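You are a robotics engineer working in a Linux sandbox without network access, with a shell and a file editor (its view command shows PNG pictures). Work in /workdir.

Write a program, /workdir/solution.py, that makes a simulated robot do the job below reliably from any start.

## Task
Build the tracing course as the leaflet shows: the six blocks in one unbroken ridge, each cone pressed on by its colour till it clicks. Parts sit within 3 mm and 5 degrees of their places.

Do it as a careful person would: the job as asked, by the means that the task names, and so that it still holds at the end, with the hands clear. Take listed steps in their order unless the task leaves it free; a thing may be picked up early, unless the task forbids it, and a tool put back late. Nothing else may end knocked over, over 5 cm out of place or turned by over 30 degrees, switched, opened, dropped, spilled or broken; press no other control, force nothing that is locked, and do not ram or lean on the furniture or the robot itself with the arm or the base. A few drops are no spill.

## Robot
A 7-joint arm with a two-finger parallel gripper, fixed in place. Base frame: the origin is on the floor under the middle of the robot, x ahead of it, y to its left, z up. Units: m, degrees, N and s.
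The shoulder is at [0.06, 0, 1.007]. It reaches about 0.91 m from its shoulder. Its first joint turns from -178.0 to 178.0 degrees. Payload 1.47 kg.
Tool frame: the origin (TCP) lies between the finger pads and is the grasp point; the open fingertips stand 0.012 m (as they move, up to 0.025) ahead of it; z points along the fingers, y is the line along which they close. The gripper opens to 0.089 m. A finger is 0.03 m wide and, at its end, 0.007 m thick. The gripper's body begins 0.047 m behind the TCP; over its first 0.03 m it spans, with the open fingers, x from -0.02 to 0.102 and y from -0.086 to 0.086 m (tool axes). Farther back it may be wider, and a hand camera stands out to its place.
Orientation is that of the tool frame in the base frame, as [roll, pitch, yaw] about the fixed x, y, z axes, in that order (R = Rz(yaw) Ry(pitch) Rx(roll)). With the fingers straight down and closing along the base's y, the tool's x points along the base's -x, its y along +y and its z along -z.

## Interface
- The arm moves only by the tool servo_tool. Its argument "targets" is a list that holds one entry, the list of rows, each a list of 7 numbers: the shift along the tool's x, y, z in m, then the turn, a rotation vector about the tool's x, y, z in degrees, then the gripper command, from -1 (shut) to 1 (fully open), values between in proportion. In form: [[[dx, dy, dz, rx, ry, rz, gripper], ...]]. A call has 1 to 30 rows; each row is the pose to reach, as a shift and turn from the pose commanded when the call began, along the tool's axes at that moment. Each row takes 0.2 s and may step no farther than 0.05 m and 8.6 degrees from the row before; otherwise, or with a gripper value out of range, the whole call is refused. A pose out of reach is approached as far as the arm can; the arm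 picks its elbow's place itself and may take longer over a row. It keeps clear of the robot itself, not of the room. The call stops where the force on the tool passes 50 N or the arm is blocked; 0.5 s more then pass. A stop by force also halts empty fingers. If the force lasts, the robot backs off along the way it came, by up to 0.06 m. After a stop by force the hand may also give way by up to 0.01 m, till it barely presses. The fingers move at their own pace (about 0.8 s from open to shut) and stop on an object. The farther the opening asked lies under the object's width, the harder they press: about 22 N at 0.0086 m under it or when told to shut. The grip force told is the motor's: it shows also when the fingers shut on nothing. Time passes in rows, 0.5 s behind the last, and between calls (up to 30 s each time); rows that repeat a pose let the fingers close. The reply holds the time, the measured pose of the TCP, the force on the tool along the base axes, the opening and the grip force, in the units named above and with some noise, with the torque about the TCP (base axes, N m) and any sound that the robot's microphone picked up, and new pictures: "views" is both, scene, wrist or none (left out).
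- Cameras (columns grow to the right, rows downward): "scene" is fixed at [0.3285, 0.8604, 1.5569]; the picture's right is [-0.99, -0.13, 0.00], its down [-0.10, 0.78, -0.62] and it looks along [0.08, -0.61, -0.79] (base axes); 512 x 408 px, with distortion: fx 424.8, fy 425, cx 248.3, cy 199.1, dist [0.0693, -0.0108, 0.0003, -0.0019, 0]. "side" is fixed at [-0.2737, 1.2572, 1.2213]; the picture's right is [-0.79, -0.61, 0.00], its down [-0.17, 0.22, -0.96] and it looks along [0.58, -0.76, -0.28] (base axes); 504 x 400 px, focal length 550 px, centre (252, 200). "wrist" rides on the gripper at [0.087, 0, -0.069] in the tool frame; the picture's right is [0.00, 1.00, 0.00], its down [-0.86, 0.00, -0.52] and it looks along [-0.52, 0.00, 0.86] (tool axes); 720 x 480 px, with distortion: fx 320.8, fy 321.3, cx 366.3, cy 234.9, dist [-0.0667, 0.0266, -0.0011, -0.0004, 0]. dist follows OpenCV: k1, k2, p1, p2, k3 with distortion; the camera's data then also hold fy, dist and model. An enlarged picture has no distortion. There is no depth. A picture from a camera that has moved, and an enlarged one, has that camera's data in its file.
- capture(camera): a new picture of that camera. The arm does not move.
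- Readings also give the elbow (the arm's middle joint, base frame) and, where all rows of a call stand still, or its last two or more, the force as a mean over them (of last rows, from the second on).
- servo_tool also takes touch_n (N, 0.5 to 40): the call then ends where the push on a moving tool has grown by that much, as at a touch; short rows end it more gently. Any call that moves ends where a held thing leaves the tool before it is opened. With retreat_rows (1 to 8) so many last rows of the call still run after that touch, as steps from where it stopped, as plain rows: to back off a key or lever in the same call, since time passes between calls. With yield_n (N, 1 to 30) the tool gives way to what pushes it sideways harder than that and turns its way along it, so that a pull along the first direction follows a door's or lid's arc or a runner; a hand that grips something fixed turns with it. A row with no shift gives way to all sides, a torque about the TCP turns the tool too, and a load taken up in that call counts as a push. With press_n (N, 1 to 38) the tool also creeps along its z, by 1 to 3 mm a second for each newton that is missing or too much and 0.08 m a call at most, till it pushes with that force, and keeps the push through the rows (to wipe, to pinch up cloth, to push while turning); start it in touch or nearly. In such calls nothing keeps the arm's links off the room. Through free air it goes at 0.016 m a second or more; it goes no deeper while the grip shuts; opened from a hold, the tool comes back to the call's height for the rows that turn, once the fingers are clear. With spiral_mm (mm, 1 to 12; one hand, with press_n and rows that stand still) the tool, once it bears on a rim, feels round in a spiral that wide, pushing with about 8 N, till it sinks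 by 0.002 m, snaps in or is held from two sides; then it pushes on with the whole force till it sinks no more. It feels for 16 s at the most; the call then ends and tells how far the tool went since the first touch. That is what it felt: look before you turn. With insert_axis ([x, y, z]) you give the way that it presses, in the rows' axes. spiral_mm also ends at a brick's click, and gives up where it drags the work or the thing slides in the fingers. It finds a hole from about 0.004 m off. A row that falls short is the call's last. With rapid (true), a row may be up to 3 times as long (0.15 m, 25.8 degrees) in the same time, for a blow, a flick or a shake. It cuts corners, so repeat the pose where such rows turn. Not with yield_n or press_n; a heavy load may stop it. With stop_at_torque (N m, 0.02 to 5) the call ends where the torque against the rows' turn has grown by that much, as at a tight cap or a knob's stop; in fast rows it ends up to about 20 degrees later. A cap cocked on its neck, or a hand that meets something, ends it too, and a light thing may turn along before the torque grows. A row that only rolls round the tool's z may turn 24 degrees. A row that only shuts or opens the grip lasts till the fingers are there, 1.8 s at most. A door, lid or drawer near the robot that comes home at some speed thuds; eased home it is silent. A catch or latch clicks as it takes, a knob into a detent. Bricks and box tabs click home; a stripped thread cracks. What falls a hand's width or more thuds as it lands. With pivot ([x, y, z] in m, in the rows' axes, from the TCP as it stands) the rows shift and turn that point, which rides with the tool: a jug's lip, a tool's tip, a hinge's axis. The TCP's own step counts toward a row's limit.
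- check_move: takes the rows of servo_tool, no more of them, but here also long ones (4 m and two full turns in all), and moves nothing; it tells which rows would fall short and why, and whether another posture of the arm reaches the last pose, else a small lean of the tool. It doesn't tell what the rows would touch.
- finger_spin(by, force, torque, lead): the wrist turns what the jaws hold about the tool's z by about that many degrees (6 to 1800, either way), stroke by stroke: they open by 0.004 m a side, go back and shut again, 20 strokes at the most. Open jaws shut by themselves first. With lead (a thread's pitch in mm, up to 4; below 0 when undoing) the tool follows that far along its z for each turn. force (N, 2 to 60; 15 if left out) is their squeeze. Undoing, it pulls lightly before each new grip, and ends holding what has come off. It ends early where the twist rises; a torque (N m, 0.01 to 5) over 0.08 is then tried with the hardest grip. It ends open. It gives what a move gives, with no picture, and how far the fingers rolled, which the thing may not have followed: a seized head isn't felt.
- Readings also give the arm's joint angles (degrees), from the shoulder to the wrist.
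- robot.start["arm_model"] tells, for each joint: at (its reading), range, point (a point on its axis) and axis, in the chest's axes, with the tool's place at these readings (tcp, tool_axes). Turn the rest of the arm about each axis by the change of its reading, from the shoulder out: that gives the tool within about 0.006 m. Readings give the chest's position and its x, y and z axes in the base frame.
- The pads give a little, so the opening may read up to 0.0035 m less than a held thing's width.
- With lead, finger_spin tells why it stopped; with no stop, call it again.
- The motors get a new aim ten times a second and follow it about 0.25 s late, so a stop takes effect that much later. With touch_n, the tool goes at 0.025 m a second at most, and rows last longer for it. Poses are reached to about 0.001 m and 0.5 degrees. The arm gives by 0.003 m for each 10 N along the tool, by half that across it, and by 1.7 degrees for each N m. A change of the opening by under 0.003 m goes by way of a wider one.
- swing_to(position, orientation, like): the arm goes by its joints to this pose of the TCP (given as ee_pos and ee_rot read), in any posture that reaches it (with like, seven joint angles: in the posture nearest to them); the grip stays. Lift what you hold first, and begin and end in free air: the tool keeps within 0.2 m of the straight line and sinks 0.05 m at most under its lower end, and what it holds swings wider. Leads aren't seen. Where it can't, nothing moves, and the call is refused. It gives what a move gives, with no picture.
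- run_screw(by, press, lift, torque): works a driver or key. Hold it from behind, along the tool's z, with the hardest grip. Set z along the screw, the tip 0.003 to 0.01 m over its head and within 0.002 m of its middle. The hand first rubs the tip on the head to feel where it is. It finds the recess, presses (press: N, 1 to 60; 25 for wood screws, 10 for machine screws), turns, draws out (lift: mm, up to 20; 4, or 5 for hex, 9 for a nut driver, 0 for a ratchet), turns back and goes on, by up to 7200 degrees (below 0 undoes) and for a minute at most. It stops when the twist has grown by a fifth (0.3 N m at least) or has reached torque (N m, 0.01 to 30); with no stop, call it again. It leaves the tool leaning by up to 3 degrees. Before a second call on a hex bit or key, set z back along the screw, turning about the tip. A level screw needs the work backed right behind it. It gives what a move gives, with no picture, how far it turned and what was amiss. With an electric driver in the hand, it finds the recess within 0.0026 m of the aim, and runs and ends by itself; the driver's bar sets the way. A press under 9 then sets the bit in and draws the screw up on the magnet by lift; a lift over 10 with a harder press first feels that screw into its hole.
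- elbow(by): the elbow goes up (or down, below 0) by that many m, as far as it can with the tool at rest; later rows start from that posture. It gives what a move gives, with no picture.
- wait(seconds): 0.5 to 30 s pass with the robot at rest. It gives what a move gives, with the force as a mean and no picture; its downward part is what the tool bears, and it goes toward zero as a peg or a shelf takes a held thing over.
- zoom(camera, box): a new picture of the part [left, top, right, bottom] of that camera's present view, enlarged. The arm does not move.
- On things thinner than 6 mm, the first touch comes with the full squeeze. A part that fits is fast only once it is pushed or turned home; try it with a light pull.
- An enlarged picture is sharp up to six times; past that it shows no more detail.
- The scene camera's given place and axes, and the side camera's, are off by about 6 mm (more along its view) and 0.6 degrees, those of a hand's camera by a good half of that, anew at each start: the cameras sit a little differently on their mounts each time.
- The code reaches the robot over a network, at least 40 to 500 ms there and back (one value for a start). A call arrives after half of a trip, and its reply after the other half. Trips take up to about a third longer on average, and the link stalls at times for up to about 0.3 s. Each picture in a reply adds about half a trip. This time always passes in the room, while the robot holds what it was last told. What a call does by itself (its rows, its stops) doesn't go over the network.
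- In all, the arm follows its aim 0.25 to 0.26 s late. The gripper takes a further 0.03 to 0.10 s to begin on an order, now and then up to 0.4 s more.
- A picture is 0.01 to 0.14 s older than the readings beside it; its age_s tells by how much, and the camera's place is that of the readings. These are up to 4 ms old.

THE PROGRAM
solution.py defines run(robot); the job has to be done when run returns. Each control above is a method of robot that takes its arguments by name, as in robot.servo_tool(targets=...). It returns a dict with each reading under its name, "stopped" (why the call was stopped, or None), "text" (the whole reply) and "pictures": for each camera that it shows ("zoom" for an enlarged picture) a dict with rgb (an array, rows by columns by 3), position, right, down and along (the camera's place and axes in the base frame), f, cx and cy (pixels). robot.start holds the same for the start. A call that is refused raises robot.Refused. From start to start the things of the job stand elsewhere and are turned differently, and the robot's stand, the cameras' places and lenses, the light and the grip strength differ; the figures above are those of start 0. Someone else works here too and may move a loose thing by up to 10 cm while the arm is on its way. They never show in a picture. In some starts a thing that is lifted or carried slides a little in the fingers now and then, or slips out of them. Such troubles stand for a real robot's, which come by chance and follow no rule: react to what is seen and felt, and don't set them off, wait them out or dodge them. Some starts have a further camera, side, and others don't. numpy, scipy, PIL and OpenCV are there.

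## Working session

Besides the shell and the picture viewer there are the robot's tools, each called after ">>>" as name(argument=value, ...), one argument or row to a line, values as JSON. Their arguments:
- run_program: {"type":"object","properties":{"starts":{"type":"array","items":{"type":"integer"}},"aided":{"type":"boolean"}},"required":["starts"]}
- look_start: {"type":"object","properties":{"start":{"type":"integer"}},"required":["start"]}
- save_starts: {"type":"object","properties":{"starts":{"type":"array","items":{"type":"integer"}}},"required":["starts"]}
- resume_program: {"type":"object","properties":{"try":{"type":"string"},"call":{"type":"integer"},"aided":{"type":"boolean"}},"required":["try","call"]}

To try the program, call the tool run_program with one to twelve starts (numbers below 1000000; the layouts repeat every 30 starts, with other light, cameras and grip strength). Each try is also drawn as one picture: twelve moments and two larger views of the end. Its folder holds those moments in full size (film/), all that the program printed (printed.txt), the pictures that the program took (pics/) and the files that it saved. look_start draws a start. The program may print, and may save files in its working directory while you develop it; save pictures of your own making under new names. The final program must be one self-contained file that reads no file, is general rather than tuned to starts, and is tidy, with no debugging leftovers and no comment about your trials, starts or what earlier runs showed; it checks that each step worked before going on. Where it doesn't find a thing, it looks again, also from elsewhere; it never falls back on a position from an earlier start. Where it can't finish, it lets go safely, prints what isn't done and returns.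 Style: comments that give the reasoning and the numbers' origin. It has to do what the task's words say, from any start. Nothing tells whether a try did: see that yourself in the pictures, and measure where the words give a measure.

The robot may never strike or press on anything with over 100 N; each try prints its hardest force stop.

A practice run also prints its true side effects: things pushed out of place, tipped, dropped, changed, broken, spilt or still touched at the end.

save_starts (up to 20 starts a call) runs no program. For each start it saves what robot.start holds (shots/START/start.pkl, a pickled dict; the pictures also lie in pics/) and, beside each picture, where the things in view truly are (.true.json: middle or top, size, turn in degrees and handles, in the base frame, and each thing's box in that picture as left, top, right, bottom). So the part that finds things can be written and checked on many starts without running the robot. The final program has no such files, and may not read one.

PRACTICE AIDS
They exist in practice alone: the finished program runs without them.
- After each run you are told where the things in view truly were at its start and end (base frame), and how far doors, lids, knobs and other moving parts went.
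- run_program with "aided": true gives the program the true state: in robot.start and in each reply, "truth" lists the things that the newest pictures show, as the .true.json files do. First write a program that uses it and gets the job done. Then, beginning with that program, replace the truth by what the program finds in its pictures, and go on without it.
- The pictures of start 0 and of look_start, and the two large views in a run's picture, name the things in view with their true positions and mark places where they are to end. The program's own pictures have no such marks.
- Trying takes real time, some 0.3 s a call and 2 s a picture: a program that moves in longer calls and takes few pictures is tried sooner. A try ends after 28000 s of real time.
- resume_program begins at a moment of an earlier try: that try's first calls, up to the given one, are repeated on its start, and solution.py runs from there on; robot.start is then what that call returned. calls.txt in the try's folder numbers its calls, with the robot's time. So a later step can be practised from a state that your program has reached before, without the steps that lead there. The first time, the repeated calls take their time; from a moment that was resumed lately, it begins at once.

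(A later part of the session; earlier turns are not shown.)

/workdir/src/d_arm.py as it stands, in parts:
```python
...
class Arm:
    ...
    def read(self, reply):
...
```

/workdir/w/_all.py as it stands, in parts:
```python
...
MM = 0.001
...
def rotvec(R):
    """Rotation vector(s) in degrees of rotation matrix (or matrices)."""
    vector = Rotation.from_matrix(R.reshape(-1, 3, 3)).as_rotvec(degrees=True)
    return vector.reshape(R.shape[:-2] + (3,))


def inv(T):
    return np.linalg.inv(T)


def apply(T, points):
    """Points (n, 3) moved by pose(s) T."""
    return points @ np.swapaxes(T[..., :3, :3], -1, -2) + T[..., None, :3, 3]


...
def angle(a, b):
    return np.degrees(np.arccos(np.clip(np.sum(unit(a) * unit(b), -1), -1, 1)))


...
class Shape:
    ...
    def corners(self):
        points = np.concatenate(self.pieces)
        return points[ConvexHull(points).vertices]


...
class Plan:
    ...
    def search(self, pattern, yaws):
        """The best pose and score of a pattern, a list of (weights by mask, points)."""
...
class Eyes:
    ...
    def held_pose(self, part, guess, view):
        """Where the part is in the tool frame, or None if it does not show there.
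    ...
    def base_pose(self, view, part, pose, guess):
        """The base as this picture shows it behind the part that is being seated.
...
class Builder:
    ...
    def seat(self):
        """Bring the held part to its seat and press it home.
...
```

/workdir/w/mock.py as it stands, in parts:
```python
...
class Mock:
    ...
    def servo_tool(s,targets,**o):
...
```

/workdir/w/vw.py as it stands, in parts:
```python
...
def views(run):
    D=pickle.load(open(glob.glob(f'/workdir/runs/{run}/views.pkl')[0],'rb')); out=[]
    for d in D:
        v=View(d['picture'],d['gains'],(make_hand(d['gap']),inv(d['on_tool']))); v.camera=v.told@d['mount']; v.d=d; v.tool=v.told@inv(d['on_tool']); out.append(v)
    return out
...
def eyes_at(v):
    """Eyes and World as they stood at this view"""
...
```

View /workdir/runs/022_start84/film.png

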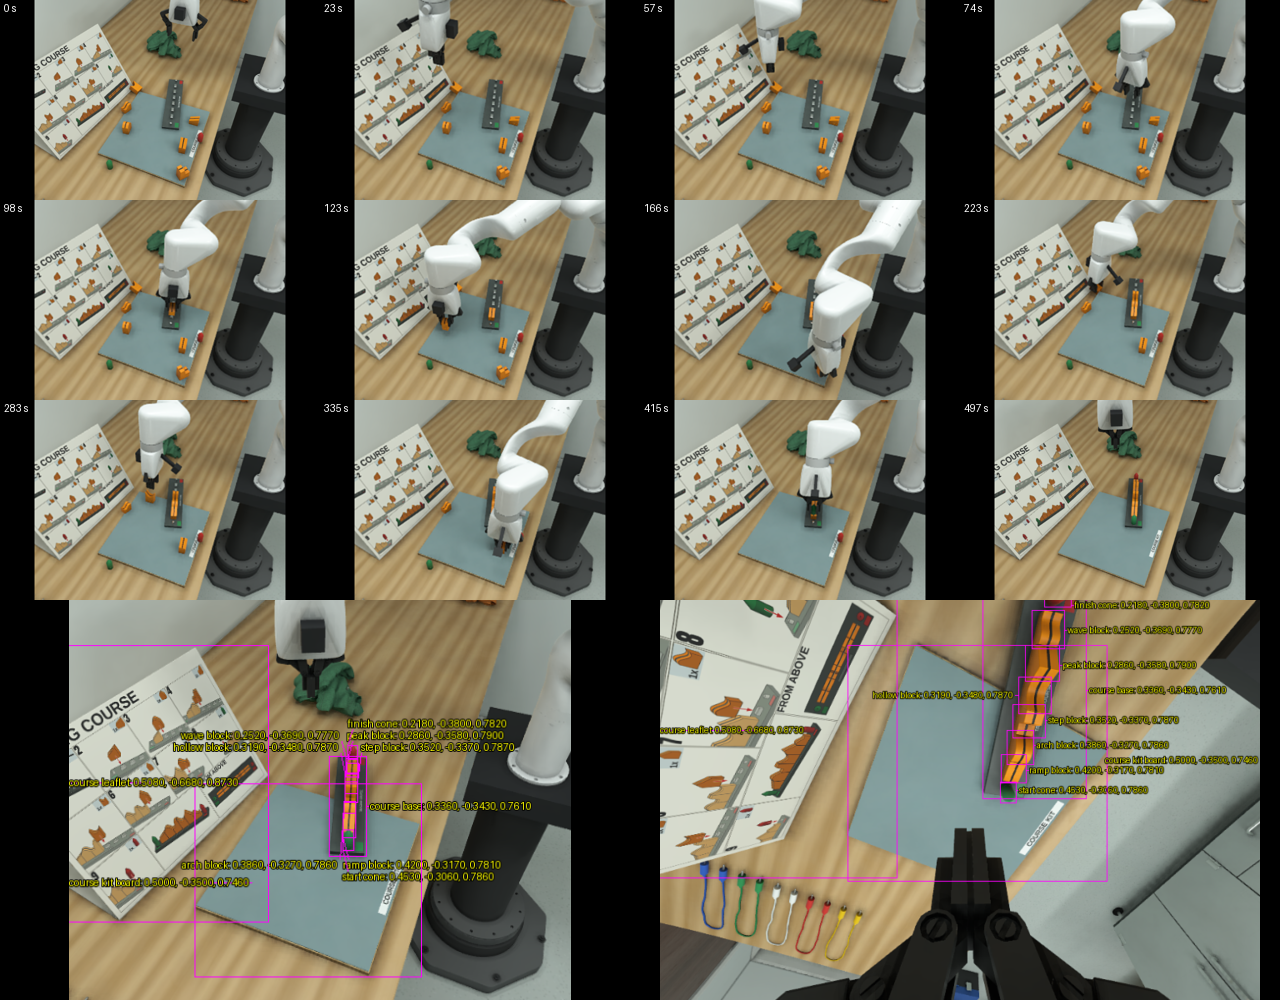

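```bash
cd /workdir/w && export OMP_NUM_THREADS=1 OPENBLAS_NUM_THREADS=1 && cat > t37.py <<'E'
import re,glob,sys,numpy as np
np.set_printoptions(precision=1,suppress=True,linewidth=200)
# final 'rel' of each insert, by part, plus spiral durations
rows={}
for f in sorted(sum((glob.glob(f'/workdir/runs/{p}*/log.txt') for p in sys.argv[1:]),[])):
    L=open(f).read().split('\n'); name=None; out=[]; sp=0; tp=0
    for l in L:
        if not l.strip(): continue
        try: t=float(l.split()[0])
        except: continue
        m=re.search(r'STEP (\w+) \w+ seat (-?\d+) (-?\d+)',l)
        if m: name=m.group(1); tilt=int(m.group(3)); sp=0
        if 'spiral_mm' in l: sp=t-tp
        m=re.search(r'insert (\w+) rel \[([^]]*)\]',l)
        if m:
            r=np.array(m.group(2).split(),float); out.append(f"{name[:2]}{'' if m.group(1)=='True' else '!'}({r[0]:.1f},{r[1]:.1f}){'' if not sp else 's%.0f'%sp}")
            if m.group(1)=='True' and abs(tilt)<5: rows.setdefault(name,[]).append([*r,sp])
            sp=0
        if '#' in l: tp=t
    print(f.split('/')[3][4:],' '.join(out))
for n,r in rows.items(): r=np.array(r); print(n,len(r),np.median(r,0),r.std(0),(r[:,3]>0).mean().round(2),(r[:,3]>6).sum())
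E
python3 t37.py 020 021 022
```

```text
start33 ra(0.8,-0.0) ar(0.1,-0.1)s6 st(0.1,-0.3) ho(1.0,0.6) pe(0.3,-0.1) wa(-0.2,0.3) gr(0.8,-1.9)s5 re(0.9,0.1)s5
start34 ra(0.7,-1.0)s5 ar(0.4,0.2)s4 st(-0.2,0.6) ho(0.6,0.0)s3 pe(0.6,0.4)s14 wa(0.8,-0.4)s4 gr(1.7,1.9)s7 re(1.8,0.6)s4
start35 ra(0.6,2.1)s6 ar(0.8,1.8)s6 st(0.5,1.8)s4 ho(0.6,1.7)s4 pe(0.7,0.7) wa(1.4,1.4)s4 gr(0.9,0.1)s3 re(-0.3,-1.5)s4
start36 ra(0.6,-0.3)s6 ar(1.5,0.0)s6 st(0.3,-0.1) ho(0.3,-0.3) pe(0.3,0.5) wa(-0.1,-1.9)s4 gr(1.2,-1.2)s6 re(0.7,0.1)s3
start38 ra(-0.4,-1.5) ar(0.1,-1.3)s3 st(-0.2,-1.1)s8 ho(0.3,-0.9)s4 pe(0.8,-1.5)s4 wa(-0.1,-1.1)s3 gr(0.9,0.7) re(0.3,2.0)s7
start39 ra(1.1,-2.2)s18 ar(0.9,-0.5)s4 st(-0.3,-0.5) ho(0.2,0.1) pe(0.9,-1.8)s18 wa(0.9,-2.5)s13 gr(0.1,0.4)s3 re(0.3,1.0)s3
start45 ra(-0.4,-0.4)s4 ar(0.3,0.6) st(0.8,0.2)s4 ho(0.9,0.7)s18 pe(0.3,0.2)s4 wa(0.3,0.6) gr(0.9,1.5)s5 re(0.9,0.7)s4
start49 
start51 ra(-0.3,-0.6) ar(-0.4,-0.1) st(-0.8,-0.6) st(-0.5,-0.4) ho(0.5,-0.7) pe(0.2,-0.1) wa(0.2,-0.5) gr!(0.3,1.0)s4 gr!(-1.0,1.5)s7 gr!(1.8,0.8)s6 gr(4.1,0.9)s6 re(0.4,0.4)
start56 ra(0.2,1.5)s6 ar(-0.1,0.9) st(0.7,0.8) ho(1.2,1.3)s19 pe(1.9,-1.4)s17 wa(0.5,1.0)s4 gr(-0.3,0.4) re(-0.0,-0.9)
start40 ra(-0.4,-0.3) ar(-1.2,-0.1) st(0.0,0.0) ho(-0.1,-0.2) pe(0.3,0.7)s13 wa(0.8,0.1)s7 gr(-0.8,0.3) re(1.7,-0.6)s5
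start43 ra(-0.6,0.4) ar(-0.1,0.1) st(0.2,-0.2) ho(-0.2,-0.8)s4 pe(-0.5,0.3) wa(0.6,0.0) gr!(3.1,2.3)s18 gr(5.4,-1.1)s7 re(2.7,0.2)s6
start44 ra(1.3,-0.9)s4 ar(0.8,-1.1)s3 st(0.6,-0.8) ho(1.1,-0.7) pe(1.9,-1.2)s3 wa(1.5,-1.2)s4 gr(0.8,0.5)s4 re(-0.1,2.0)s8
start46 ra(1.0,-0.9)s4 ar(0.9,-1.4)s4 st(0.3,-0.9) ho(0.2,-0.4)s3 pe(0.6,-0.6)s4 wa(1.8,-0.3)s6 gr!(-6.2,0.9)s11 gr!(-3.8,-2.3)s5 gr!(-5.1,2.6)s7 gr!(-4.2,0.6)s5 gr!(-4.2,-1.4)s6 gr(2.3,1.3)s5 re(1.2,1.7)s4
start47 ra(-1.2,0.3)s4 ar(0.1,-0.3) st(0.6,-0.4)s3 ho(-0.4,-0.0) pe(-0.5,2.4)s19 wa(-0.7,0.6)s3 gr(1.2,0.1)s3 re(1.8,0.1)s5
start48 ra(-1.3,0.0)s7 ar(1.1,-0.1)s6 st(0.4,-0.6)s9 ho(0.4,0.6) pe(0.5,0.2) wa(-1.1,-0.9) gr(-0.2,-0.9)s3 re(0.1,-0.0)s3
start49 ra(2.8,0.3)s7 ar(1.3,0.3) st(0.5,-0.2)s3 ho(1.0,-0.3)s3 pe(1.6,0.3) wa(1.5,-0.6)s5 gr(3.3,-0.8)s6 re(-1.7,0.2)s3
start50 ra(0.0,1.3)s4 ar(-0.5,1.4)s18 st(0.3,1.1)s4 ho(-0.5,-0.5)s18 pe(0.4,0.3)s4 wa(1.1,0.8) gr(1.5,0.2)s4 re(0.7,-0.4)s5
start57 ra(0.0,0.0)s19 ar(0.4,0.2) st(-0.8,0.7)s4 ho(-0.5,0.2) pe(-0.1,0.4)s10 wa(-0.1,0.9) gr(-0.4,0.3)
start58 ra(-1.3,1.1)s3 ar(-0.1,0.5) st(-0.5,0.6) ho(0.2,0.7) pe(-0.0,0.9) wa(0.5,0.5)s4 gr(-0.9,-1.1)s3 re(1.2,-0.8)s3
start59 ra(1.2,-0.5)s5 ar(1.0,-1.1)s4 st(0.1,-0.4)s3 ho(1.2,-1.0)s3 pe(1.1,-1.3)s6 wa(1.8,-0.9)s5 gr(2.3,0.5)s4 re(0.2,1.1)s2
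start60 ra(-1.1,0.4)s4 ar(-0.0,0.3) st(-0.6,0.5) ho(0.2,0.9)s19 pe(0.5,0.7) wa(0.3,0.5)s3 gr(-0.1,-1.0)s5 re(0.2,-0.5)s4
start72 ra(-0.1,0.5)s4 ar(0.1,0.8)s3 st(-0.4,1.2) ho(-0.3,0.7) pe(-1.0,-0.0)s4 wa(-0.2,0.9) gr(-0.3,-0.3) re(1.7,-0.9)s4
start75 ra(-0.1,0.8)s10 ar(0.5,-0.2)s3 st(0.7,0.3) ho(0.0,0.2) pe(0.5,-0.1)s3 wa(0.9,-0.6)s5 gr(-1.2,-0.1) re(0.9,0.3)
start76 ra(0.9,0.6) ar(1.2,0.6) st!(0.6,0.4) st(1.1,0.5)s4 ho(1.4,0.9)s18 pe(1.1,0.7)s7 wa(1.9,0.7)s5 gr(-0.4,0.9) re(-0.3,-0.6)
start77 ra(0.2,0.9)s4 ar(1.9,0.9)s4 st(0.5,1.2)s3 ho(1.1,0.9)s4 pe(1.1,0.6)s4 wa(1.5,0.7)s4 gr(1.6,0.2)s5 re(0.2,-1.4)s3
start81 ra(-0.4,1.0)s4 ar(0.1,1.3)s4 st(-0.3,1.2)s5 ho(0.0,1.0)s3 pe(0.3,0.9)s4 wa(0.1,1.1)s4 gr(2.0,1.3)s6 re(1.3,-1.2)s5
start84 ra(-0.9,0.1) ar(0.4,-2.9)s12 st(5.7,-3.9)s19 ho(-0.7,-0.5)s4 pe(-0.7,-0.8) wa(0.8,-0.6)s3 gr(2.2,-0.1)s5 re(0.9,-0.3)
start85 ra(1.0,-0.9)s3 ar(1.3,-0.4)s4 st(0.4,-0.7)s4 ho(0.7,-0.8)s4 pe(0.9,-1.4)s4 wa(2.0,-0.5)s5 gr(1.6,0.1)s4 re(-0.0,1.2)s4
start86 ra(-1.8,0.3)s3 ar(0.6,1.0)s18 st(-0.1,0.6) ho(-0.2,0.3) pe(-0.3,0.1) wa(-0.3,0.8)s4 gr(-0.2,-0.9)s3 re(0.2,-1.0)
start87 ra(1.1,-0.1)s5 ar(0.8,0.1)s4 st(0.4,0.1)s3 ho(0.9,0.1)s4 pe(1.3,0.1)s4 wa!(1.3,-0.5) wa(2.1,0.4)s4 gr(2.2,0.8)s4 re(1.9,0.2)s4
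ramp 27 [ 0.   0.1 -0.4  3.8] [1.  0.9 0.9 4.5] 0.74 5
arch 28 [0.4 0.1 0.5 3.5] [0.7 1.  0.7 4.8] 0.64 4
step 24 [ 0.3 -0.2 -0.6  3.2] [1.2 1.1 0.8 4.1] 0.58 3
hollow 27 [0.3 0.  0.  2.9] [0.6 0.7 0.5 5.4] 0.56 3
peak 27 [0.5 0.3 0.  3.6] [0.7 0.9 0.4 5.4] 0.59 6
wave 27 [0.8 0.3 0.6 3.6] [0.9 0.9 1.  2.7] 0.74 1
red 24 [ 0.9  0.1 -1.1  3.9] [0.7 0.9 1.5 2. ] 0.83 3
green 12 [ 1.2  0.2 -1.4  4.3] [1.6 0.9 1.4 2.6] 0.75 3
```

```bash
cd /workdir/w && export OMP_NUM_THREADS=1 OPENBLAS_NUM_THREADS=1 && cat > t38.py <<'E'
from vw import *
import re
np.set_printoptions(precision=1,suppress=True,linewidth=200)
def cases(run):
    V=views(run); L=open(f'/workdir/runs/{run}/log.txt').read().split('\n'); out=[]; vi=None; pos=None; prev=None
    for l in L:
        m=re.search(r' view (\d+)',l)
        if m: prev=vi; vi=int(m.group(1))
        m=re.search(r'#\d+ servo .*?\[([^]]*)\] F',l)
        if m: pos=np.array(m.group(1).split(),float)*MM
        m=re.search(r'insert True rel \[([^]]*)\]',l)
        if m: out.append((V[prev],V[vi],pos,np.array(m.group(1).split(),float),vi))
    return out
if __name__=='__main__':
  for run in sys.argv[1:]:
    print(run)
    for v0,v,pos,rel,vi in cases(run):
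        e,w,P=eyes_at(v); c=P[v.d['held'][0]]
        if c.is_cone or angle(v.tool[:3,2],-Z)>8: continue
        h=e.held_pose(c,v.d['held'][1],v); b=e.base_pose(v,c,v.tool@h,w.base_pose)
        Ti=inv(v.tool); fin=apply(Ti,pos[None])[0]; seat=(Ti@b@c.seat)[:3,3]
        tb=v.d['truth']['course base']['centre']; eb=v.tool[:3,:3].T@(apply(b,np.array([[0,0,-.001]]))[0]-tb)
        tp=v.d['truth'][c.name]['centre']; ep=v.tool[:3,:3].T@(apply(v.tool@h,(c.corners.max(0)+c.corners.min(0))[None]/2)[0]-tp)
        print('  ',vi,c.name[:4],'held y %.1f'%(h[1,3]*1e3),'seat y - final y %.1f'%((seat[1]-fin[1])*1e3),'rel',rel,'err part',ep*1e3,'err base',eb*1e3,'roll',rotvec(h[:3,:3]@v.d['held'][1][:3,:3].T),(h[:3,2]*1e3)[1].round(1))
    print('   mount',v.d['mount'][:3,3]*1e3,rotvec(v.d['mount'][:3,:3]))
E
python3 t38.py 022_start81 022_start85 020_start35 020_start38 022_start77
```

```text
022_start81
   10 ramp held y -0.7 seat y - final y 0.5 rel [-0.4  1.  -0.3] err part [-1.4  0.4 -0.3] err base [-0.8  0.4 -0.5] roll [-0.   0.2 -0.1] -2.2
   14 arch held y -0.7 seat y - final y 0.4 rel [0.1 1.3 0.7] err part [-0.2  0.7  0.2] err base [-0.8  0.7 -0.4] roll [-0.   0.2 -0.1] -1.3
   22 step held y -0.8 seat y - final y 0.4 rel [-0.3  1.2 -0.3] err part [-1.   0.6  0.2] err base [-0.6  0.5 -0.5] roll [ 0.   0.1 -0. ] 0.7
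   26 holl held y -0.6 seat y - final y 0.0 rel [0.  1.  0.3] err part [-0.3  0.3 -1. ] err base [-0.8  0.7 -0.5] roll [-0.1  0.1  0. ] -6.0
   30 peak held y -0.9 seat y - final y -0.3 rel [ 0.3  0.9 -0.2] err part [-0.4  0.8 -0.3] err base [-0.7  0.6 -0.6] roll [-0.1  0.4  0. ] 4.1
   mount [-2.2  3.4  2.2] [-0.4  0.3  0.1]
022_start85
   7 ramp held y 1.3 seat y - final y 0.5 rel [ 1.  -0.9  0.5] err part [-1.3  0.8  0. ] err base [-1.4  0.8 -0.3] roll [0.1 0.3 0.1] 2.4
   11 arch held y 1.4 seat y - final y 1.2 rel [ 1.3 -0.4  1.1] err part [-1.   0.9  0.1] err base [-1.3  0.7  0. ] roll [-0.   0.2  0.2] 0.2
   15 step held y 1.4 seat y - final y 1.1 rel [ 0.4 -0.7 -0.4] err part [-0.8  0.9  0.5] err base [-1.1  0.6 -0.4] roll [-0.1  0.6  0.2] -5.5
   19 holl held y 1.3 seat y - final y 0.8 rel [ 0.7 -0.8  0.5] err part [-0.5  0.3 -0.4] err base [-1.3  0.4 -0.3] roll [0.1 0.4 0.1] 1.5
   23 peak held y 1.3 seat y - final y 0.7 rel [ 0.9 -1.4  0.1] err part [-1.2  0.1 -0.2] err base [-1.3  0.2 -0.6] roll [0.4 0.4 0. ] 5.6
   31 wave held y 1.4 seat y - final y 1.3 rel [ 2.  -0.5  1.5] err part [-0.6  0.1 -1.2] err base [-1.5  0.2 -0.1] roll [0.  0.3 0.1] 1.6
   mount [ 2.7 -0.5 -4.5] [-0.1 -0.2  0. ]
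020_start35
   9 ramp held y -0.1 seat y - final y 2.4 rel [0.6 2.1 0.1] err part [-1.7  1.5  0.7] err base [-1.1  1.5  0.7] roll [-0.1  0.6 -0. ] -2.3
   13 arch held y -0.1 seat y - final y 1.4 rel [0.8 1.8 0.4] err part [-0.4  1.7 -0.3] err base [-0.9  1.6  0.7] roll [0.  0.2 0.1] -2.2
   17 step held y -0.4 seat y - final y 0.7 rel [ 0.5  1.8 -0.2] err part [-1.2  1.8  1.2] err base [-0.9  1.7  0.5] roll [-0.  0.  0.] 1.1
   21 holl held y -0.1 seat y - final y 1.3 rel [ 0.6  1.7 -0.3] err part [-0.6  1.8  0.4] err base [-0.8  1.9 -0.2] roll [-0.2  0.2  0.1] -2.4
   25 peak held y 0.1 seat y - final y -0.9 rel [0.7 0.7 0.7] err part [ 0.5 -0.3  0.2] err base [ 0.2 -0.2  0.1] roll [-0.  -0.1  0. ] -4.1
   29 wave held y -0.1 seat y - final y 1.3 rel [1.4 1.4 0.8] err part [-0.1  1.4 -1. ] err base [-1.   1.5  0.2] roll [-0.   0.2  0. ] -0.2
   mount [-1.9 -2.9 -0.9] [-0.2  0.2  0.2]
020_start38
   13 ramp held y 1.2 seat y - final y -0.2 rel [-0.4 -1.5  0.6] err part [-0.3  0.1 -0.3] err base [-0.5 -0.7  0.2] roll [ 0.1 -0.3  0.1] 1.2
   17 arch held y 1.1 seat y - final y -0.9 rel [ 0.1 -1.3  1. ] err part [-0.  -0.  -0.8] err base [-0.3 -0.6  0.2] roll [0.1 0.3 0.1] 4.8
   21 step held y 1.1 seat y - final y 0.3 rel [-0.2 -1.1  0.1] err part [-1.3 -0.2  0.7] err base [-0.6 -0.3  0.1] roll [ 0.   0.6 -0. ] 0.9
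   25 holl held y 1.3 seat y - final y -0.2 rel [ 0.3 -0.9  0.4] err part [-0.5 -0.1 -0.2] err base [-0.4  0.2 -0.5] roll [-0.1  0.  -0.1] 0.1
   29 peak held y 0.9 seat y - final y -0.9 rel [ 0.8 -1.5  0.6] err part [-0.4  0.1 -0.7] err base [-0.5 -0.1 -0.4] roll [-0.   0.  -0.1] 10.1
   37 wave held y 1.2 seat y - final y -0.3 rel [-0.1 -1.1  0.1] err part [-0.2 -0.3  0.2] err base [-0.4  0.3 -0.5] roll [-0.1  0.7  0. ] -0.9
   mount [ 2.3 -2.2  2.7] [ 0.   0.  -0.2]
022_start77
   7 ramp held y -0.4 seat y - final y 0.3 rel [ 0.2  0.9 -1. ] err part [-1.6  0.5  1.2] err base [-0.8  0.3  0.1] roll [-0.   0.8  0. ] -8.7
   11 arch held y -0.5 seat y - final y 0.1 rel [1.9 0.9 0.6] err part [-0.8  0.6 -0. ] err base [-0.7  0.6  0.5] roll [ 0.1 -0.2  0.1] -1.9
   15 step held y -0.6 seat y - final y 0.1 rel [ 0.5  1.2 -0.9] err part [-0.9  0.6  0.7] err base [-0.7  0.7  0. ] roll [0.  0.4 0. ] -0.0
   21 holl held y -0.5 seat y - final y 0.5 rel [ 1.1  0.9 -0.3] err part [-1.1  1.1 -0.4] err base [-0.7  1.  -0.1] roll [ 0.   0.2 -0.1] -0.3
   31 peak held y -0.7 seat y - final y -0.0 rel [1.1 0.6 0.1] err part [-0.   0.2  0. ] err base [-0.2  0.7  0.2] roll [-0.1  0.3 -0. ] 1.9
   35 wave held y -0.6 seat y - final y 0.1 rel [ 1.5  0.7 -0.1] err part [-0.9  0.4  0.4] err base [-0.6  0.8  0. ] roll [-0.1  0.7 -0.1] -3.6
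   mount [ 3.3 -0.9  4.6] [-0.1  0.1 -0. ]
```

```bash
cd /workdir/w && python3 - <<'E'
import re,glob
for f in sorted(glob.glob('/workdir/runs/02[0-2]*/log.txt')):
    L=[l for l in open(f) if '#' in l]
    for a,b in zip(L,L[1:]):
        if 'spiral_mm' in b and float(b.split()[0])-float(a.split()[0])>9:
            g=lambda l: re.sub(r' +',' ',re.sub(r"q \[.*?\]|\{.*?\}|gap [\d.]+",'',l))[:130].strip()
            print(f.split('/')[3],g(a)[:70],'=>',g(b))
E
sed -n 88,94p ../runs/022_start84/calls.txt | cut -c1-400
```

```text
020_start34 403.3 #197 servo 19 [ 293.6 -350.4 814.2] F [ 0.1 0.1 -0.6] stopped in => 416.9 #198 servo 3 [ 293.4 -350.8 806.9] F [-0.3 -0.5 3.2] stopped in row 3: it sank and bears again, or is held from two sides;
020_start39 96.8 #37 servo 20 [436.6 496.9 808. ] F [ 0.2 0.8 -0.7] stopped in row => 114.8 #38 servo 3 [434.8 493.7 800.3] F [-0.4 0.3 3.2] L 0 0 miss [-1.8 -3.2 -7.7] 2.3
020_start39 270.2 #119 servo 20 [474.6 345.7 809.4] F [-1. -1. 0.5] stopped in row => 288.7 #120 servo 3 [473.5 344. 801.8] F [-0.3 0.1 2.9] L 0 0 miss [-1.1 -1.7 -7.6] 0.9
020_start39 323.0 #139 servo 21 [478.8 326.3 804.1] F [ 0.8 -0.1 -0.5] stopped in  => 336.1 #140 servo 3 [476.8 324.1 796.9] F [-0.2 0.2 3.2] stopped in row 3: it sank and bears again, or is held from two sides;
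020_start45 265.6 #114 servo 20 [460.9 602.9 800.6] F [-1.3 0.7 -0.1] stopped in r => 283.6 #115 servo 3 [460.4 602.9 793.4] F [0.1 0.1 3. ] L 0 0 miss [-0.5 0. -7.2] 0.8
020_start56 296.9 #140 servo 20 [424.8 248. 808.7] F [ 0.6 -0.5 -0.3] stopped in r => 315.6 #141 servo 3 [425.4 246. 801.1] F [ 0. -0.5 3.3] L 0 0 miss [ 0.6 -2. -7.6] 1.4
020_start56 360.6 #163 servo 19 [421.4 222.6 811.2] F [ 1.5 -0.4 -0.1] stopped in  => 377.2 #164 servo 3 [418.9 220.5 804.3] F [-0.1 -0.4 3. ] stopped in row 3: it sank and bears again, or is held from two sides;
021_start40 250.4 #122 servo 20 [ 249. -330.9 806.4] F [ 1.3 0.4 -0.4] stopped in  => 263.9 #123 servo 3 [ 248.7 -331.1 799.6] F [0.3 0.1 3. ] stopped in row 3: it sank and bears again, or is held from two sides;
021_start43 325.4 #154 servo 18 [ 563.6 -361.1 804.3] F [-1.1 0.6 1. ] stopped in  => 343.0 #155 servo 3 [ 560.6 -361.6 804.4] F [-0.2 -0.1 4. ] L 0 0 miss [-3. -0.5 0.1] 0.6
021_start46 663.3 #337 servo 21 [467.4 515.7 809.1] F [-0.1 -0.6 0. ] stopped in r => 673.9 #338 servo 3 [468.2 520.5 799.3] F [-0. 0.3 3.6] stopped in row 3: it sank and bears again, or is held from two sides;
021_start47 365.7 #173 servo 20 [ 461. -325.6 812.1] F [-0.7 -1. 1. ] stopped in r => 384.3 #174 servo 3 [ 460.1 -323.7 804.9] F [-0.4 -0.3 3. ] L 0 0 miss [-0.9 1.9 -7.2] 0.7
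021_start48 172.4 #76 servo 20 [ 362.6 -337. 818.8] F [-0.5 -0.5 0.3] stopped in r => 181.5 #77 servo 3 [ 363.1 -337.1 811.3] F [0.2 1.8 2.6] stopped in row 3: it sank and bears again, or is held from two sides;
021_start50 121.7 #59 servo 19 [437. 257.1 812.9] F [-0.1 0.3 -0.7] stopped in row => 139.8 #60 servo 3 [435.7 256.4 805.5] F [0. 0.5 3.1] L 0 0 miss [-1.3 -0.7 -7.4] 0.8
021_start50 212.9 #101 servo 19 [451. 333.3 812.5] F [ 0.3 0.4 -0.1] stopped in ro => 231.0 #102 servo 3 [452. 331.9 804.8] F [0. 0.4 3.3] L 0 0 miss [ 1. -1.4 -7.7] 0.9
021_start57 150.0 #66 servo 20 [469.2 372.4 809. ] F [-0.6 2. -0.5] stopped in row => 168.9 #67 servo 3 [468.7 371. 801.6] F [-0.3 0.6 3. ] L 0 0 miss [-0.5 -1.4 -7.4] 0.5
021_start57 319.6 #147 servo 20 [460.9 232.7 813.5] F [ 0.3 -0.6 -1. ] stopped in  => 330.0 #148 servo 3 [460.1 232.3 806.1] F [-1.1 0.3 3.2] stopped in row 3: it sank and bears again, or is held from two sides;
022_start60 207.3 #114 servo 20 [464.9 133.5 799. ] F [ 0.4 1. -0.4] stopped in ro => 225.9 #115 servo 3 [464.7 133.7 792.1] F [0.2 0.3 3.1] stopped in row 3: it sank and bears again, or is held from two sides;
022_start75 84.9 #37 servo 19 [566.8 600.1 796.3] F [-0.4 -0.4 0.5] stopped in row => 94.5 #38 servo 3 [566.2 598.4 788.7] F [-0.8 -1. 2.9] stopped in row 3: it sank and bears again, or is held from two sides;
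022_start76 364.9 #198 servo 19 [462.7 346.7 819.7] F [ 0.1 -0.7 -0.9] stopped in  => 382.9 #199 servo 3 [463.5 345.2 812. ] F [-0.4 -0. 3.1] L 0 0 miss [ 0.8 -1.5 -7.7] 1.1
022_start84 135.8 #71 servo 19 [ 393. -332.9 810.6] F [ 0.2 0.4 -0.5] stopped in r => 147.6 #72 servo 3 [ 391.2 -330.3 803.8] F [-0.2 0.1 3.2] stopped in row 3: it sank and bears again, or is held from two sides;
022_start84 181.3 #91 servo 19 [ 352.5 -342.2 811.6] F [0.8 0.1 0.6] stopped in ro => 199.9 #92 servo 3 [ 346.1 -338.7 804.1] F [0.3 0.6 3.2] stopped in row 3: it sank and bears again, or is held from two sides;
022_start86 106.8 #58 servo 19 [435.3 326.5 811.9] F [ 1.2 -0.5 -0.2] stopped in r => 125.1 #59 servo 3 [436.3 325.3 805.2] F [ 0.4 -0.6 3. ] stopped in row 3: it sank and bears again, or is held from two sides;
88 176.4 s servo_tool
89 177.8 s servo_tool
90 178.0 s capture
91 181.3 s servo_tool
92 199.9 s servo_tool
93 201.2 s servo_tool
94 202.9 s servo_tool
```

```bash
cd /workdir && cat > solution.py <<'E'
import numpy as np
def run(robot):
    p0=np.array(robot.start['ee_pos']); t0=robot.start['time_s']
    def go(n,**o):
        r=robot.servo_tool(targets=[[[0,0,0,0,0,0,-1]]*n],**o)
        print(n,o,round(r['time_s']-t0,1),np.round((np.array(r['ee_pos'])-p0)*1e3,1),r.get('mean force',r['contact_force']),r['stopped'])
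    go(3,press_n=4)
    go(3,press_n=4)
    go(5,press_n=4)
    go(5,press_n=4)
E
```

```text
(no output)
```

>>> resume_program(
  try="022_start84",
  call=91,
  aided=true,
)

```text
start 84: the program ran to its end; ended at 176 s after 4 calls; force stops 0; side effects: course step is still touched; picture: runs/023_start84/film.png
truly, at the start (base frame, m): course base middle [0.346, -0.345, 0.761], turned -165.0 degrees; ramp block middle [0.415, -0.239, 0.769], turned 91.0 degrees; arch block middle [0.542, -0.455, 0.775], turned -172.0 degrees; step block middle [0.634, -0.212, 0.777], turned -40.0 degrees; hollow block middle [0.329, -0.527, 0.76], turned -9.0 degrees; peak block middle [0.542, -0.242, 0.781], turned 6.0 degrees; wave block middle [0.454, -0.504, 0.769], turned -21.0 degrees; start cone middle [0.69, -0.442, 0.762], turned -100.0 degrees; finish cone middle [0.482, -0.197, 0.774], turned 74.0 degrees; course kit board middle [0.5, -0.35, 0.746], turned 180.0 degrees; green t-shirt middle [-0.043, -0.54, 0.765]; course leaflet middle [0.508, -0.668, 0.873], turned 170.0 degrees
truly, at the end (base frame, m): course base middle [0.346, -0.345, 0.761], turned -165.0 degrees; ramp block middle [0.431, -0.323, 0.781], turned -165.0 degrees; arch block middle [0.397, -0.332, 0.786], turned -165.0 degrees; step block middle [0.363, -0.342, 0.797], turned -165.0 degrees; hollow block middle [0.329, -0.527, 0.76], turned -9.0 degrees; peak block middle [0.542, -0.242, 0.781], turned 6.0 degrees; wave block middle [0.454, -0.504, 0.769], turned -21.0 degrees; start cone middle [0.69, -0.442, 0.762], turned -100.0 degrees; finish cone middle [0.482, -0.197, 0.774], turned 74.0 degrees; course kit board middle [0.5, -0.35, 0.746],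 turned 180.0 degrees; course leaflet middle [0.508, -0.668, 0.873], turned 170.0 degrees; green t-shirt middle [-0.043, -0.54, 0.765]
3 {'press_n': 4} 1.2 [-0.1 -0.2 -1.6] [-4.42, -0.48, 2.67] None
3 {'press_n': 4} 2.5 [-0.1 -0.3 -1.6] [-4.96, -0.54, 2.77] None
5 {'press_n': 4} 4.2 [ 0.  -0.4 -1.6] [-5.04, -0.09, 3.63] None
5 {'press_n': 4} 5.8 [ 0.1 -0.5 -1.6] [-5.18, -0.29, 3.68] None
```

>>> resume_program(
  try="020_start39",
  call=37,
  aided=true,
)

```text
start 39: the program ran to its end; ended at 103 s after 4 calls; force stops 0; side effects: course ramp is still touched; picture: runs/024_start39/film.png
truly, at the start (base frame, m): course base middle [0.457, 0.415, 0.763], turned -76.0 degrees; ramp block middle [0.349, 0.235, 0.757], turned 171.0 degrees; arch block middle [0.563, 0.496, 0.775], turned -83.0 degrees; step block middle [0.355, 0.578, 0.777], turned -97.0 degrees; hollow block middle [0.603, 0.339, 0.777], turned 7.0 degrees; peak block middle [0.253, 0.494, 0.757], turned -170.0 degrees; wave block middle [0.601, 0.416, 0.769], turned -103.0 degrees; start cone middle [0.491, 0.585, 0.774], turned -146.0 degrees; finish cone middle [0.278, 0.385, 0.762], turned -27.0 degrees; course kit board middle [0.457, 0.456, 0.746], turned -91.0 degrees; course leaflet middle [0.734, 0.483, 0.873], turned -90.0 degrees
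truly, at the end (base frame, m): course base middle [0.457, 0.415, 0.763], turned -76.0 degrees; ramp block middle [0.436, 0.5, 0.781], turned -76.0 degrees; arch block middle [0.563, 0.496, 0.775], turned -83.0 degrees; step block middle [0.355, 0.578, 0.777], turned -97.0 degrees; hollow block middle [0.603, 0.339, 0.777], turned 7.0 degrees; peak block middle [0.253, 0.494, 0.757], turned -170.0 degrees; wave block middle [0.601, 0.416, 0.769], turned -103.0 degrees; start cone middle [0.491, 0.585, 0.774], turned -146.0 degrees; finish cone middle [0.278, 0.385, 0.762], turned -27.0 degrees; course kit board middle [0.458, 0.456, 0.746], turned -91.0 degrees; course leaflet middle [0.734, 0.483, 0.873], turned -90.0 degrees; yellow plug middle [0.527, 0.827, 0.746], turned -11.0 degrees; yellow plug middle [0.562, 0.827, 0.746], turned -42.0 degrees; red plug middle [0.597, 0.827, 0.746], turned -84.0 degrees; red plug middle [0.632, 0.827, 0.746], turned -4.0 degrees; white plug middle [0.667, 0.827, 0.746], turned -64.0 degrees
3 {'press_n': 4} 1.5 [ 0.2  0.3 -1.8] [-3.54, -0.32, 1.67] None
3 {'press_n': 4} 2.9 [ 0.2  0.4 -1.8] [-3.91, -1.64, 3.57] None
5 {'press_n': 4} 4.7 [ 0.2  0.4 -1.8] [-3.86, -1.35, 3.63] None
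5 {'press_n': 4} 6.6 [ 0.1  0.5 -1.9] [-3.65, -1.17, 4.13] None
```

>>> resume_program(
  try="022_start86",
  call=58,
  aided=true,
)

```text
start 86: the program ran to its end; ended at 112 s after 4 calls; force stops 0; side effects: course arch is still touched; picture: runs/025_start86/film.png
truly, at the start (base frame, m): course base middle [0.43, 0.28, 0.762], turned -98.0 degrees; ramp block middle [0.293, 0.242, 0.769], turned -14.0 degrees; arch block middle [0.549, 0.397, 0.775], turned -81.0 degrees; step block middle [0.353, 0.581, 0.754], turned 83.0 degrees; hollow block middle [0.646, 0.2, 0.757], turned -63.0 degrees; peak block middle [0.324, 0.381, 0.781], turned 173.0 degrees; wave block middle [0.601, 0.333, 0.769], turned -34.0 degrees; start cone middle [0.44, 0.547, 0.749], turned -2.0 degrees; finish cone middle [0.267, 0.285, 0.749], turned -91.0 degrees; course kit board middle [0.444, 0.353, 0.746], turned -89.0 degrees
truly, at the end (base frame, m): course base middle [0.43, 0.28, 0.762], turned -98.0 degrees; ramp block middle [0.441, 0.367, 0.781], turned -98.0 degrees; arch block middle [0.436, 0.332, 0.786], turned -98.0 degrees; step block middle [0.353, 0.581, 0.754], turned 83.0 degrees; hollow block middle [0.646, 0.2, 0.757], turned -63.0 degrees; peak block middle [0.324, 0.381, 0.781], turned 173.0 degrees; wave block middle [0.601, 0.333, 0.769], turned -34.0 degrees; start cone middle [0.44, 0.547, 0.749], turned -2.0 degrees; finish cone middle [0.267, 0.285, 0.749], turned -91.0 degrees; course kit board middle [0.444, 0.353, 0.746], turned -89.0 degrees; course leaflet middle [0.766, 0.33, 0.873], turned -84.0 degrees; yellow plug middle [0.527, 0.727, 0.746], turned -11.0 degrees; yellow plug middle [0.562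, 0.727, 0.746], turned -42.0 degrees; red plug middle [0.597, 0.727, 0.746], turned -84.0 degrees; red plug middle [0.632, 0.727, 0.746], turned -4.0 degrees
3 {'press_n': 4} 1.3 [ 0.3  0.3 -3.8] [0.36, 0.07, 1.19] None
3 {'press_n': 4} 2.5 [ 0.1  0.4 -3.8] [-0.03, -0.18, 3.0] None
5 {'press_n': 4} 4.2 [ 0.5  0.7 -3.8] [0.23, -0.75, 3.94] None
5 {'press_n': 4} 5.9 [ 0.4  0.7 -3.9] [0.4, -0.24, 4.13] None
```

```bash
cd /workdir && cat > solution.py <<'E'
import numpy as np
def run(robot):
    p0=np.array(robot.start['ee_pos']); t0=robot.start['time_s']; r0=np.array(robot.start['ee_rot'])
    def go(n,**o):
        r=robot.servo_tool(targets=[[[0,0,0,0,0,0,-1]]*n],**o)
        print(n,o,round(r['time_s']-t0,1),np.round((np.array(r['ee_pos'])-p0)*1e3,1),np.round((r['ee_rot']-r0+180)%360-180,1),r.get('mean force',r['contact_force']),r['stopped'])
    go(5,press_n=4,yield_n=1)
    go(5,press_n=4,yield_n=1)
    go(5,press_n=4,yield_n=1)
    go(5,press_n=4,yield_n=1)
E
```

```text
(no output)
```

>>> resume_program(
  try="022_start84",
  call=91,
)

```text
start 84: the program ran to its end; ended at 177 s after 4 calls; force stops 0; side effects: course step is still touched; picture: runs/026_start84/film.png
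truly, at the start (base frame, m): course base middle [0.346, -0.345, 0.761], turned -165.0 degrees; ramp block middle [0.415, -0.239, 0.769], turned 91.0 degrees; arch block middle [0.542, -0.455, 0.775], turned -172.0 degrees; step block middle [0.634, -0.212, 0.777], turned -40.0 degrees; hollow block middle [0.329, -0.527, 0.76], turned -9.0 degrees; peak block middle [0.542, -0.242, 0.781], turned 6.0 degrees; wave block middle [0.454, -0.504, 0.769], turned -21.0 degrees; start cone middle [0.69, -0.442, 0.762], turned -100.0 degrees; finish cone middle [0.482, -0.197, 0.774], turned 74.0 degrees; course kit board middle [0.5, -0.35, 0.746], turned 180.0 degrees; green t-shirt middle [-0.043, -0.54, 0.765]; course leaflet middle [0.508, -0.668, 0.873], turned 170.0 degrees
truly, at the end (base frame, m): course base middle [0.346, -0.345, 0.761], turned -165.0 degrees; ramp block middle [0.43, -0.323, 0.781], turned -165.0 degrees; arch block middle [0.397, -0.332, 0.786], turned -165.0 degrees; step block middle [0.362, -0.341, 0.788], turned -165.0 degrees; hollow block middle [0.329, -0.527, 0.76], turned -9.0 degrees; peak block middle [0.542, -0.242, 0.781], turned 6.0 degrees; wave block middle [0.454, -0.504, 0.769], turned -21.0 degrees; start cone middle [0.69, -0.442, 0.762], turned -100.0 degrees; finish cone middle [0.482, -0.197, 0.774], turned 74.0 degrees; course kit board middle [0.5, -0.35, 0.746], turned -180.0 degrees; course leaflet middle [0.508, -0.668, 0.873], turned 170.0 degrees; green t-shirt middle [-0.043, -0.54, 0.765]
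5 {'press_n': 4, 'yield_n': 1} 1.6 [-0.4  0.  -2.8] [0.  0.2 0. ] [-2.0, -0.23, 2.25] None
5 {'press_n': 4, 'yield_n': 1} 3.3 [-0.8  0.2 -3.2] [-0.1  0.2  0. ] [-1.43, 0.63, 3.58] None
5 {'press_n': 4, 'yield_n': 1} 5.0 [-0.9  0.6 -8.4] [0.  0.2 0. ] [-0.47, 0.12, 0.29] None
5 {'press_n': 4, 'yield_n': 1} 6.6 [ -0.9   0.7 -10.8] [0.1 0.2 0. ] [-1.04, 0.89, 2.89] None
```

>>> resume_program(
  try="020_start39",
  call=37,
)

```text
start 39: the program ran to its end; ended at 104 s after 4 calls; force stops 0; side effects: course ramp is still touched; picture: runs/027_start39/film.png
truly, at the start (base frame, m): course base middle [0.457, 0.415, 0.763], turned -76.0 degrees; ramp block middle [0.349, 0.235, 0.757], turned 171.0 degrees; arch block middle [0.563, 0.496, 0.775], turned -83.0 degrees; step block middle [0.355, 0.578, 0.777], turned -97.0 degrees; hollow block middle [0.603, 0.339, 0.777], turned 7.0 degrees; peak block middle [0.253, 0.494, 0.757], turned -170.0 degrees; wave block middle [0.601, 0.416, 0.769], turned -103.0 degrees; start cone middle [0.491, 0.585, 0.774], turned -146.0 degrees; finish cone middle [0.278, 0.385, 0.762], turned -27.0 degrees; course kit board middle [0.457, 0.456, 0.746], turned -91.0 degrees; course leaflet middle [0.734, 0.483, 0.873], turned -90.0 degrees
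truly, at the end (base frame, m): course base middle [0.457, 0.415, 0.763], turned -76.0 degrees; ramp block middle [0.436, 0.5, 0.781], turned -76.0 degrees; arch block middle [0.563, 0.496, 0.775], turned -83.0 degrees; step block middle [0.355, 0.578, 0.777], turned -97.0 degrees; hollow block middle [0.603, 0.339, 0.777], turned 7.0 degrees; peak block middle [0.253, 0.494, 0.757], turned -170.0 degrees; wave block middle [0.601, 0.416, 0.769], turned -103.0 degrees; start cone middle [0.491, 0.585, 0.774], turned -146.0 degrees; finish cone middle [0.278, 0.385, 0.762], turned -27.0 degrees; course kit board middle [0.457, 0.456, 0.746], turned -91.0 degrees; course leaflet middle [0.734, 0.483, 0.873], turned -90.0 degrees; yellow plug middle [0.527, 0.827, 0.746], turned -11.0 degrees; yellow plug middle [0.562, 0.827, 0.746], turned -42.0 degrees; red plug middle [0.597, 0.827, 0.746], turned -84.0 degrees; red plug middle [0.632, 0.827, 0.746], turned -4.0 degrees; white plug middle [0.667, 0.827, 0.746], turned -64.0 degrees
5 {'press_n': 4, 'yield_n': 1} 1.8 [-0.1  0.2 -1.8] [0.2 0.2 0. ] [-1.9, -0.01, 1.8] None
5 {'press_n': 4, 'yield_n': 1} 3.7 [-0.1  0.1 -1.9] [0.2 0.2 0. ] [-0.91, 0.06, 3.76] None
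5 {'press_n': 4, 'yield_n': 1} 5.5 [-0.1  0.1 -1.9] [0.2 0.2 0. ] [-0.73, -0.06, 3.81] None
5 {'press_n': 4, 'yield_n': 1} 7.4 [-0.1  0.1 -1.9] [0.2 0.2 0. ] [-0.75, 0.03, 4.08] None
```

>>> resume_program(
  try="022_start86",
  call=58,
)

```text
start 86: the program ran to its end; ended at 113 s after 4 calls; force stops 0; side effects: course arch is still touched; picture: runs/028_start86/film.png
truly, at the start (base frame, m): course base middle [0.43, 0.28, 0.762], turned -98.0 degrees; ramp block middle [0.293, 0.242, 0.769], turned -14.0 degrees; arch block middle [0.549, 0.397, 0.775], turned -81.0 degrees; step block middle [0.353, 0.581, 0.754], turned 83.0 degrees; hollow block middle [0.646, 0.2, 0.757], turned -63.0 degrees; peak block middle [0.324, 0.381, 0.781], turned 173.0 degrees; wave block middle [0.601, 0.333, 0.769], turned -34.0 degrees; start cone middle [0.44, 0.547, 0.749], turned -2.0 degrees; finish cone middle [0.267, 0.285, 0.749], turned -91.0 degrees; course kit board middle [0.444, 0.353, 0.746], turned -89.0 degrees
truly, at the end (base frame, m): course base middle [0.43, 0.28, 0.762], turned -98.0 degrees; ramp block middle [0.441, 0.367, 0.781], turned -98.0 degrees; arch block middle [0.436, 0.332, 0.786], turned -98.0 degrees; step block middle [0.353, 0.581, 0.754], turned 83.0 degrees; hollow block middle [0.646, 0.2, 0.757], turned -63.0 degrees; peak block middle [0.324, 0.381, 0.781], turned 173.0 degrees; wave block middle [0.601, 0.333, 0.769], turned -34.0 degrees; start cone middle [0.44, 0.547, 0.749], turned -2.0 degrees; finish cone middle [0.267, 0.285, 0.749], turned -91.0 degrees; course kit board middle [0.444, 0.353, 0.746], turned -89.0 degrees; course leaflet middle [0.766, 0.33, 0.873], turned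 -84.0 degrees; yellow plug middle [0.527, 0.727, 0.746], turned -11.0 degrees; yellow plug middle [0.562, 0.727, 0.746], turned -42.0 degrees; red plug middle [0.597, 0.727, 0.746], turned -84.0 degrees; red plug middle [0.632, 0.727, 0.746], turned -4.0 degrees
5 {'press_n': 4, 'yield_n': 1} 1.7 [ 0.3  0.4 -3.8] [0.1 0.  0. ] [-0.29, -0.84, 2.19] None
5 {'press_n': 4, 'yield_n': 1} 3.4 [ 0.4  0.5 -3.8] [0.1 0.  0. ] [-0.9, -0.67, 3.7] None
5 {'press_n': 4, 'yield_n': 1} 5.0 [ 0.4  0.5 -3.8] [0.1 0.  0. ] [-0.27, -0.86, 3.66] None
5 {'press_n': 4, 'yield_n': 1} 6.7 [ 0.4  0.6 -3.8] [0.2 0.  0. ] [0.04, -0.22, 3.62] None
```

```bash
cd /workdir/w && for r in 75 86 81; do grep -B1 "spiral_mm\|STEP" ../runs/022_start$r/log.txt | grep "STEP\|touch_n" | cut -c1-75; done | grep -A1 "seat -\?[0-9]* -\?[0-9][0-9] "; cd ..; cat > solution.py <<'E'
import numpy as np
from scipy.spatial.transform import Rotation
def run(robot):
    p0=np.array(robot.start['ee_pos']); t0=robot.start['time_s']; r0=np.array(robot.start['ee_rot'])
    down=(np.array([0,0,-1.])@Rotation.from_euler('xyz',r0,degrees=True).as_matrix()).tolist(); print(p0,down)
    def go(n,**o):
        r=robot.servo_tool(targets=[[[0,0,0,0,0,0,-1]]*n],insert_axis=down,**o)
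        print(n,o,round(r['time_s']-t0,1),np.round((np.array(r['ee_pos'])-p0)*1e3,1),np.round((r['ee_rot']-r0+180)%360-180,1),r.get('mean force',r['contact_force']),r['stopped'],r.get('heard'))
    go(8,press_n=4,yield_n=1)
    go(8,press_n=4,yield_n=1)
    go(8,press_n=4,yield_n=1)
    go(8,press_n=4,yield_n=1)
E
```

```text
  33.0 STEP ramp block seat -40 -40 22
  84.9 #37 servo 19 {'touch_n': 3} [566.8 600.1 796.3] F [-0.4 -0.4  0.5] g
  98.1 STEP arch block seat -30 -30 22
 142.4 #59 servo 19 {'touch_n': 3} [529.  601.2 798.9] F [-1.2 -0.4 -0.2] g
 148.7 STEP step block seat -20 -20 22
 187.8 STEP hollow block park -30 60 34
 233.9 STEP hollow block seat -10 -10 22
 278.0 STEP peak block seat -10 -10 22
 324.0 #141 servo 20 {'touch_n': 3} [426.3 605.4 808.9] F [-0.1  0.3  0.1] 
--
 372.4 STEP green cone seat 30 30 19
 414.9 STEP red cone seat 0 0 19
--
 165.5 STEP step block seat 70 -21 22
 206.9 STEP hollow block park 0 0 22
--
 455.4 STEP green cone seat 70 -19 19
 489.2 #250 servo 20 {'touch_n': 3} [447.9 416.7 808.8] F [ 0.3 -0.8  0.2] 
 495.0 STEP red cone seat 60 -31 19
  57.6 STEP ramp block seat 0 1 22
--
 310.9 STEP wave block seat 10 11 22
 335.8 #190 servo 20 {'touch_n': 3} [465.5 487.6 806.9] F [-0.4 -0.3  0.3] 
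 342.3 STEP green cone seat 20 19 19
 370.8 #211 servo 19 {'touch_n': 3} [459.8 271.9 807.4] F [0.6 0.2 1.5] gap
```

>>> resume_program(
  try="022_start75",
  call=37,
)

```text
start 75: the program ran to its end; ended at 95 s after 4 calls; force stops 0; side effects: course ramp is still touched; picture: runs/029_start75/film.png
truly, at the start (base frame, m): course base middle [0.487, 0.603, 0.751], turned 178.0 degrees; ramp block middle [0.411, 0.305, 0.769], turned 75.0 degrees; arch block middle [0.555, 0.442, 0.775], turned -82.0 degrees; step block middle [0.304, 0.556, 0.777], turned 83.0 degrees; hollow block middle [0.554, 0.189, 0.751], turned 163.0 degrees; peak block middle [0.275, 0.477, 0.769], turned -88.0 degrees; wave block middle [0.487, 0.392, 0.769], turned 145.0 degrees; start cone middle [0.49, 0.495, 0.774], turned 82.0 degrees; finish cone middle [0.275, 0.378, 0.762], turned 1.0 degrees; course kit board middle [0.45, 0.399, 0.746], turned -90.0 degrees
truly, at the end (base frame, m): course base middle [0.487, 0.603, 0.751], turned 178.0 degrees; ramp block middle [0.574, 0.6, 0.769], turned 178.0 degrees; arch block middle [0.555, 0.442, 0.775], turned -82.0 degrees; step block middle [0.304, 0.556, 0.777], turned 83.0 degrees; hollow block middle [0.554, 0.189, 0.751], turned 163.0 degrees; peak block middle [0.275, 0.477, 0.769], turned -88.0 degrees; wave block middle [0.487, 0.392, 0.769], turned 145.0 degrees; start cone middle [0.49, 0.495, 0.774], turned 82.0 degrees; finish cone middle [0.275, 0.378, 0.762], turned 1.0 degrees; yellow plug middle [0.562, 0.777, 0.746], turned -42.0 degrees; red plug middle [0.597, 0.777, 0.746], turned -84.0 degrees; yellow plug middle [0.527, 0.777, 0.746], turned -11.0 degrees; red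 plug middle [0.632, 0.777, 0.746], turned -4.0 degrees; white plug middle [0.667, 0.777, 0.746], turned -64.0 degrees; white plug middle [0.702, 0.777, 0.746], turned -5.0 degrees; course kit board middle [0.45, 0.399, 0.746], turned -90.0 degrees
[0.5669 0.6002 0.7881] [0.6441236297613863, 0.00267007397065077, 0.7649167407554938]
8 {'press_n': 4, 'yield_n': 1} 2.5 [ 0.  -0.1 -0.1] [-0.4  0.1 -0.3] [-0.36, -0.73, 3.24] None None
8 {'press_n': 4, 'yield_n': 1} 5.0 [-0.1 -0.1 -0.1] [-0.4  0.1 -0.3] [0.45, -0.32, 3.91] None None
8 {'press_n': 4, 'yield_n': 1} 7.5 [-0.2 -0.1 -0.1] [-0.3  0.1 -0.3] [0.56, -0.01, 3.57] None None
8 {'press_n': 4, 'yield_n': 1} 10.1 [-0.2 -0.1 -0.1] [-0.3  0.1 -0.3] [0.37, -0.28, 3.66] None None
```

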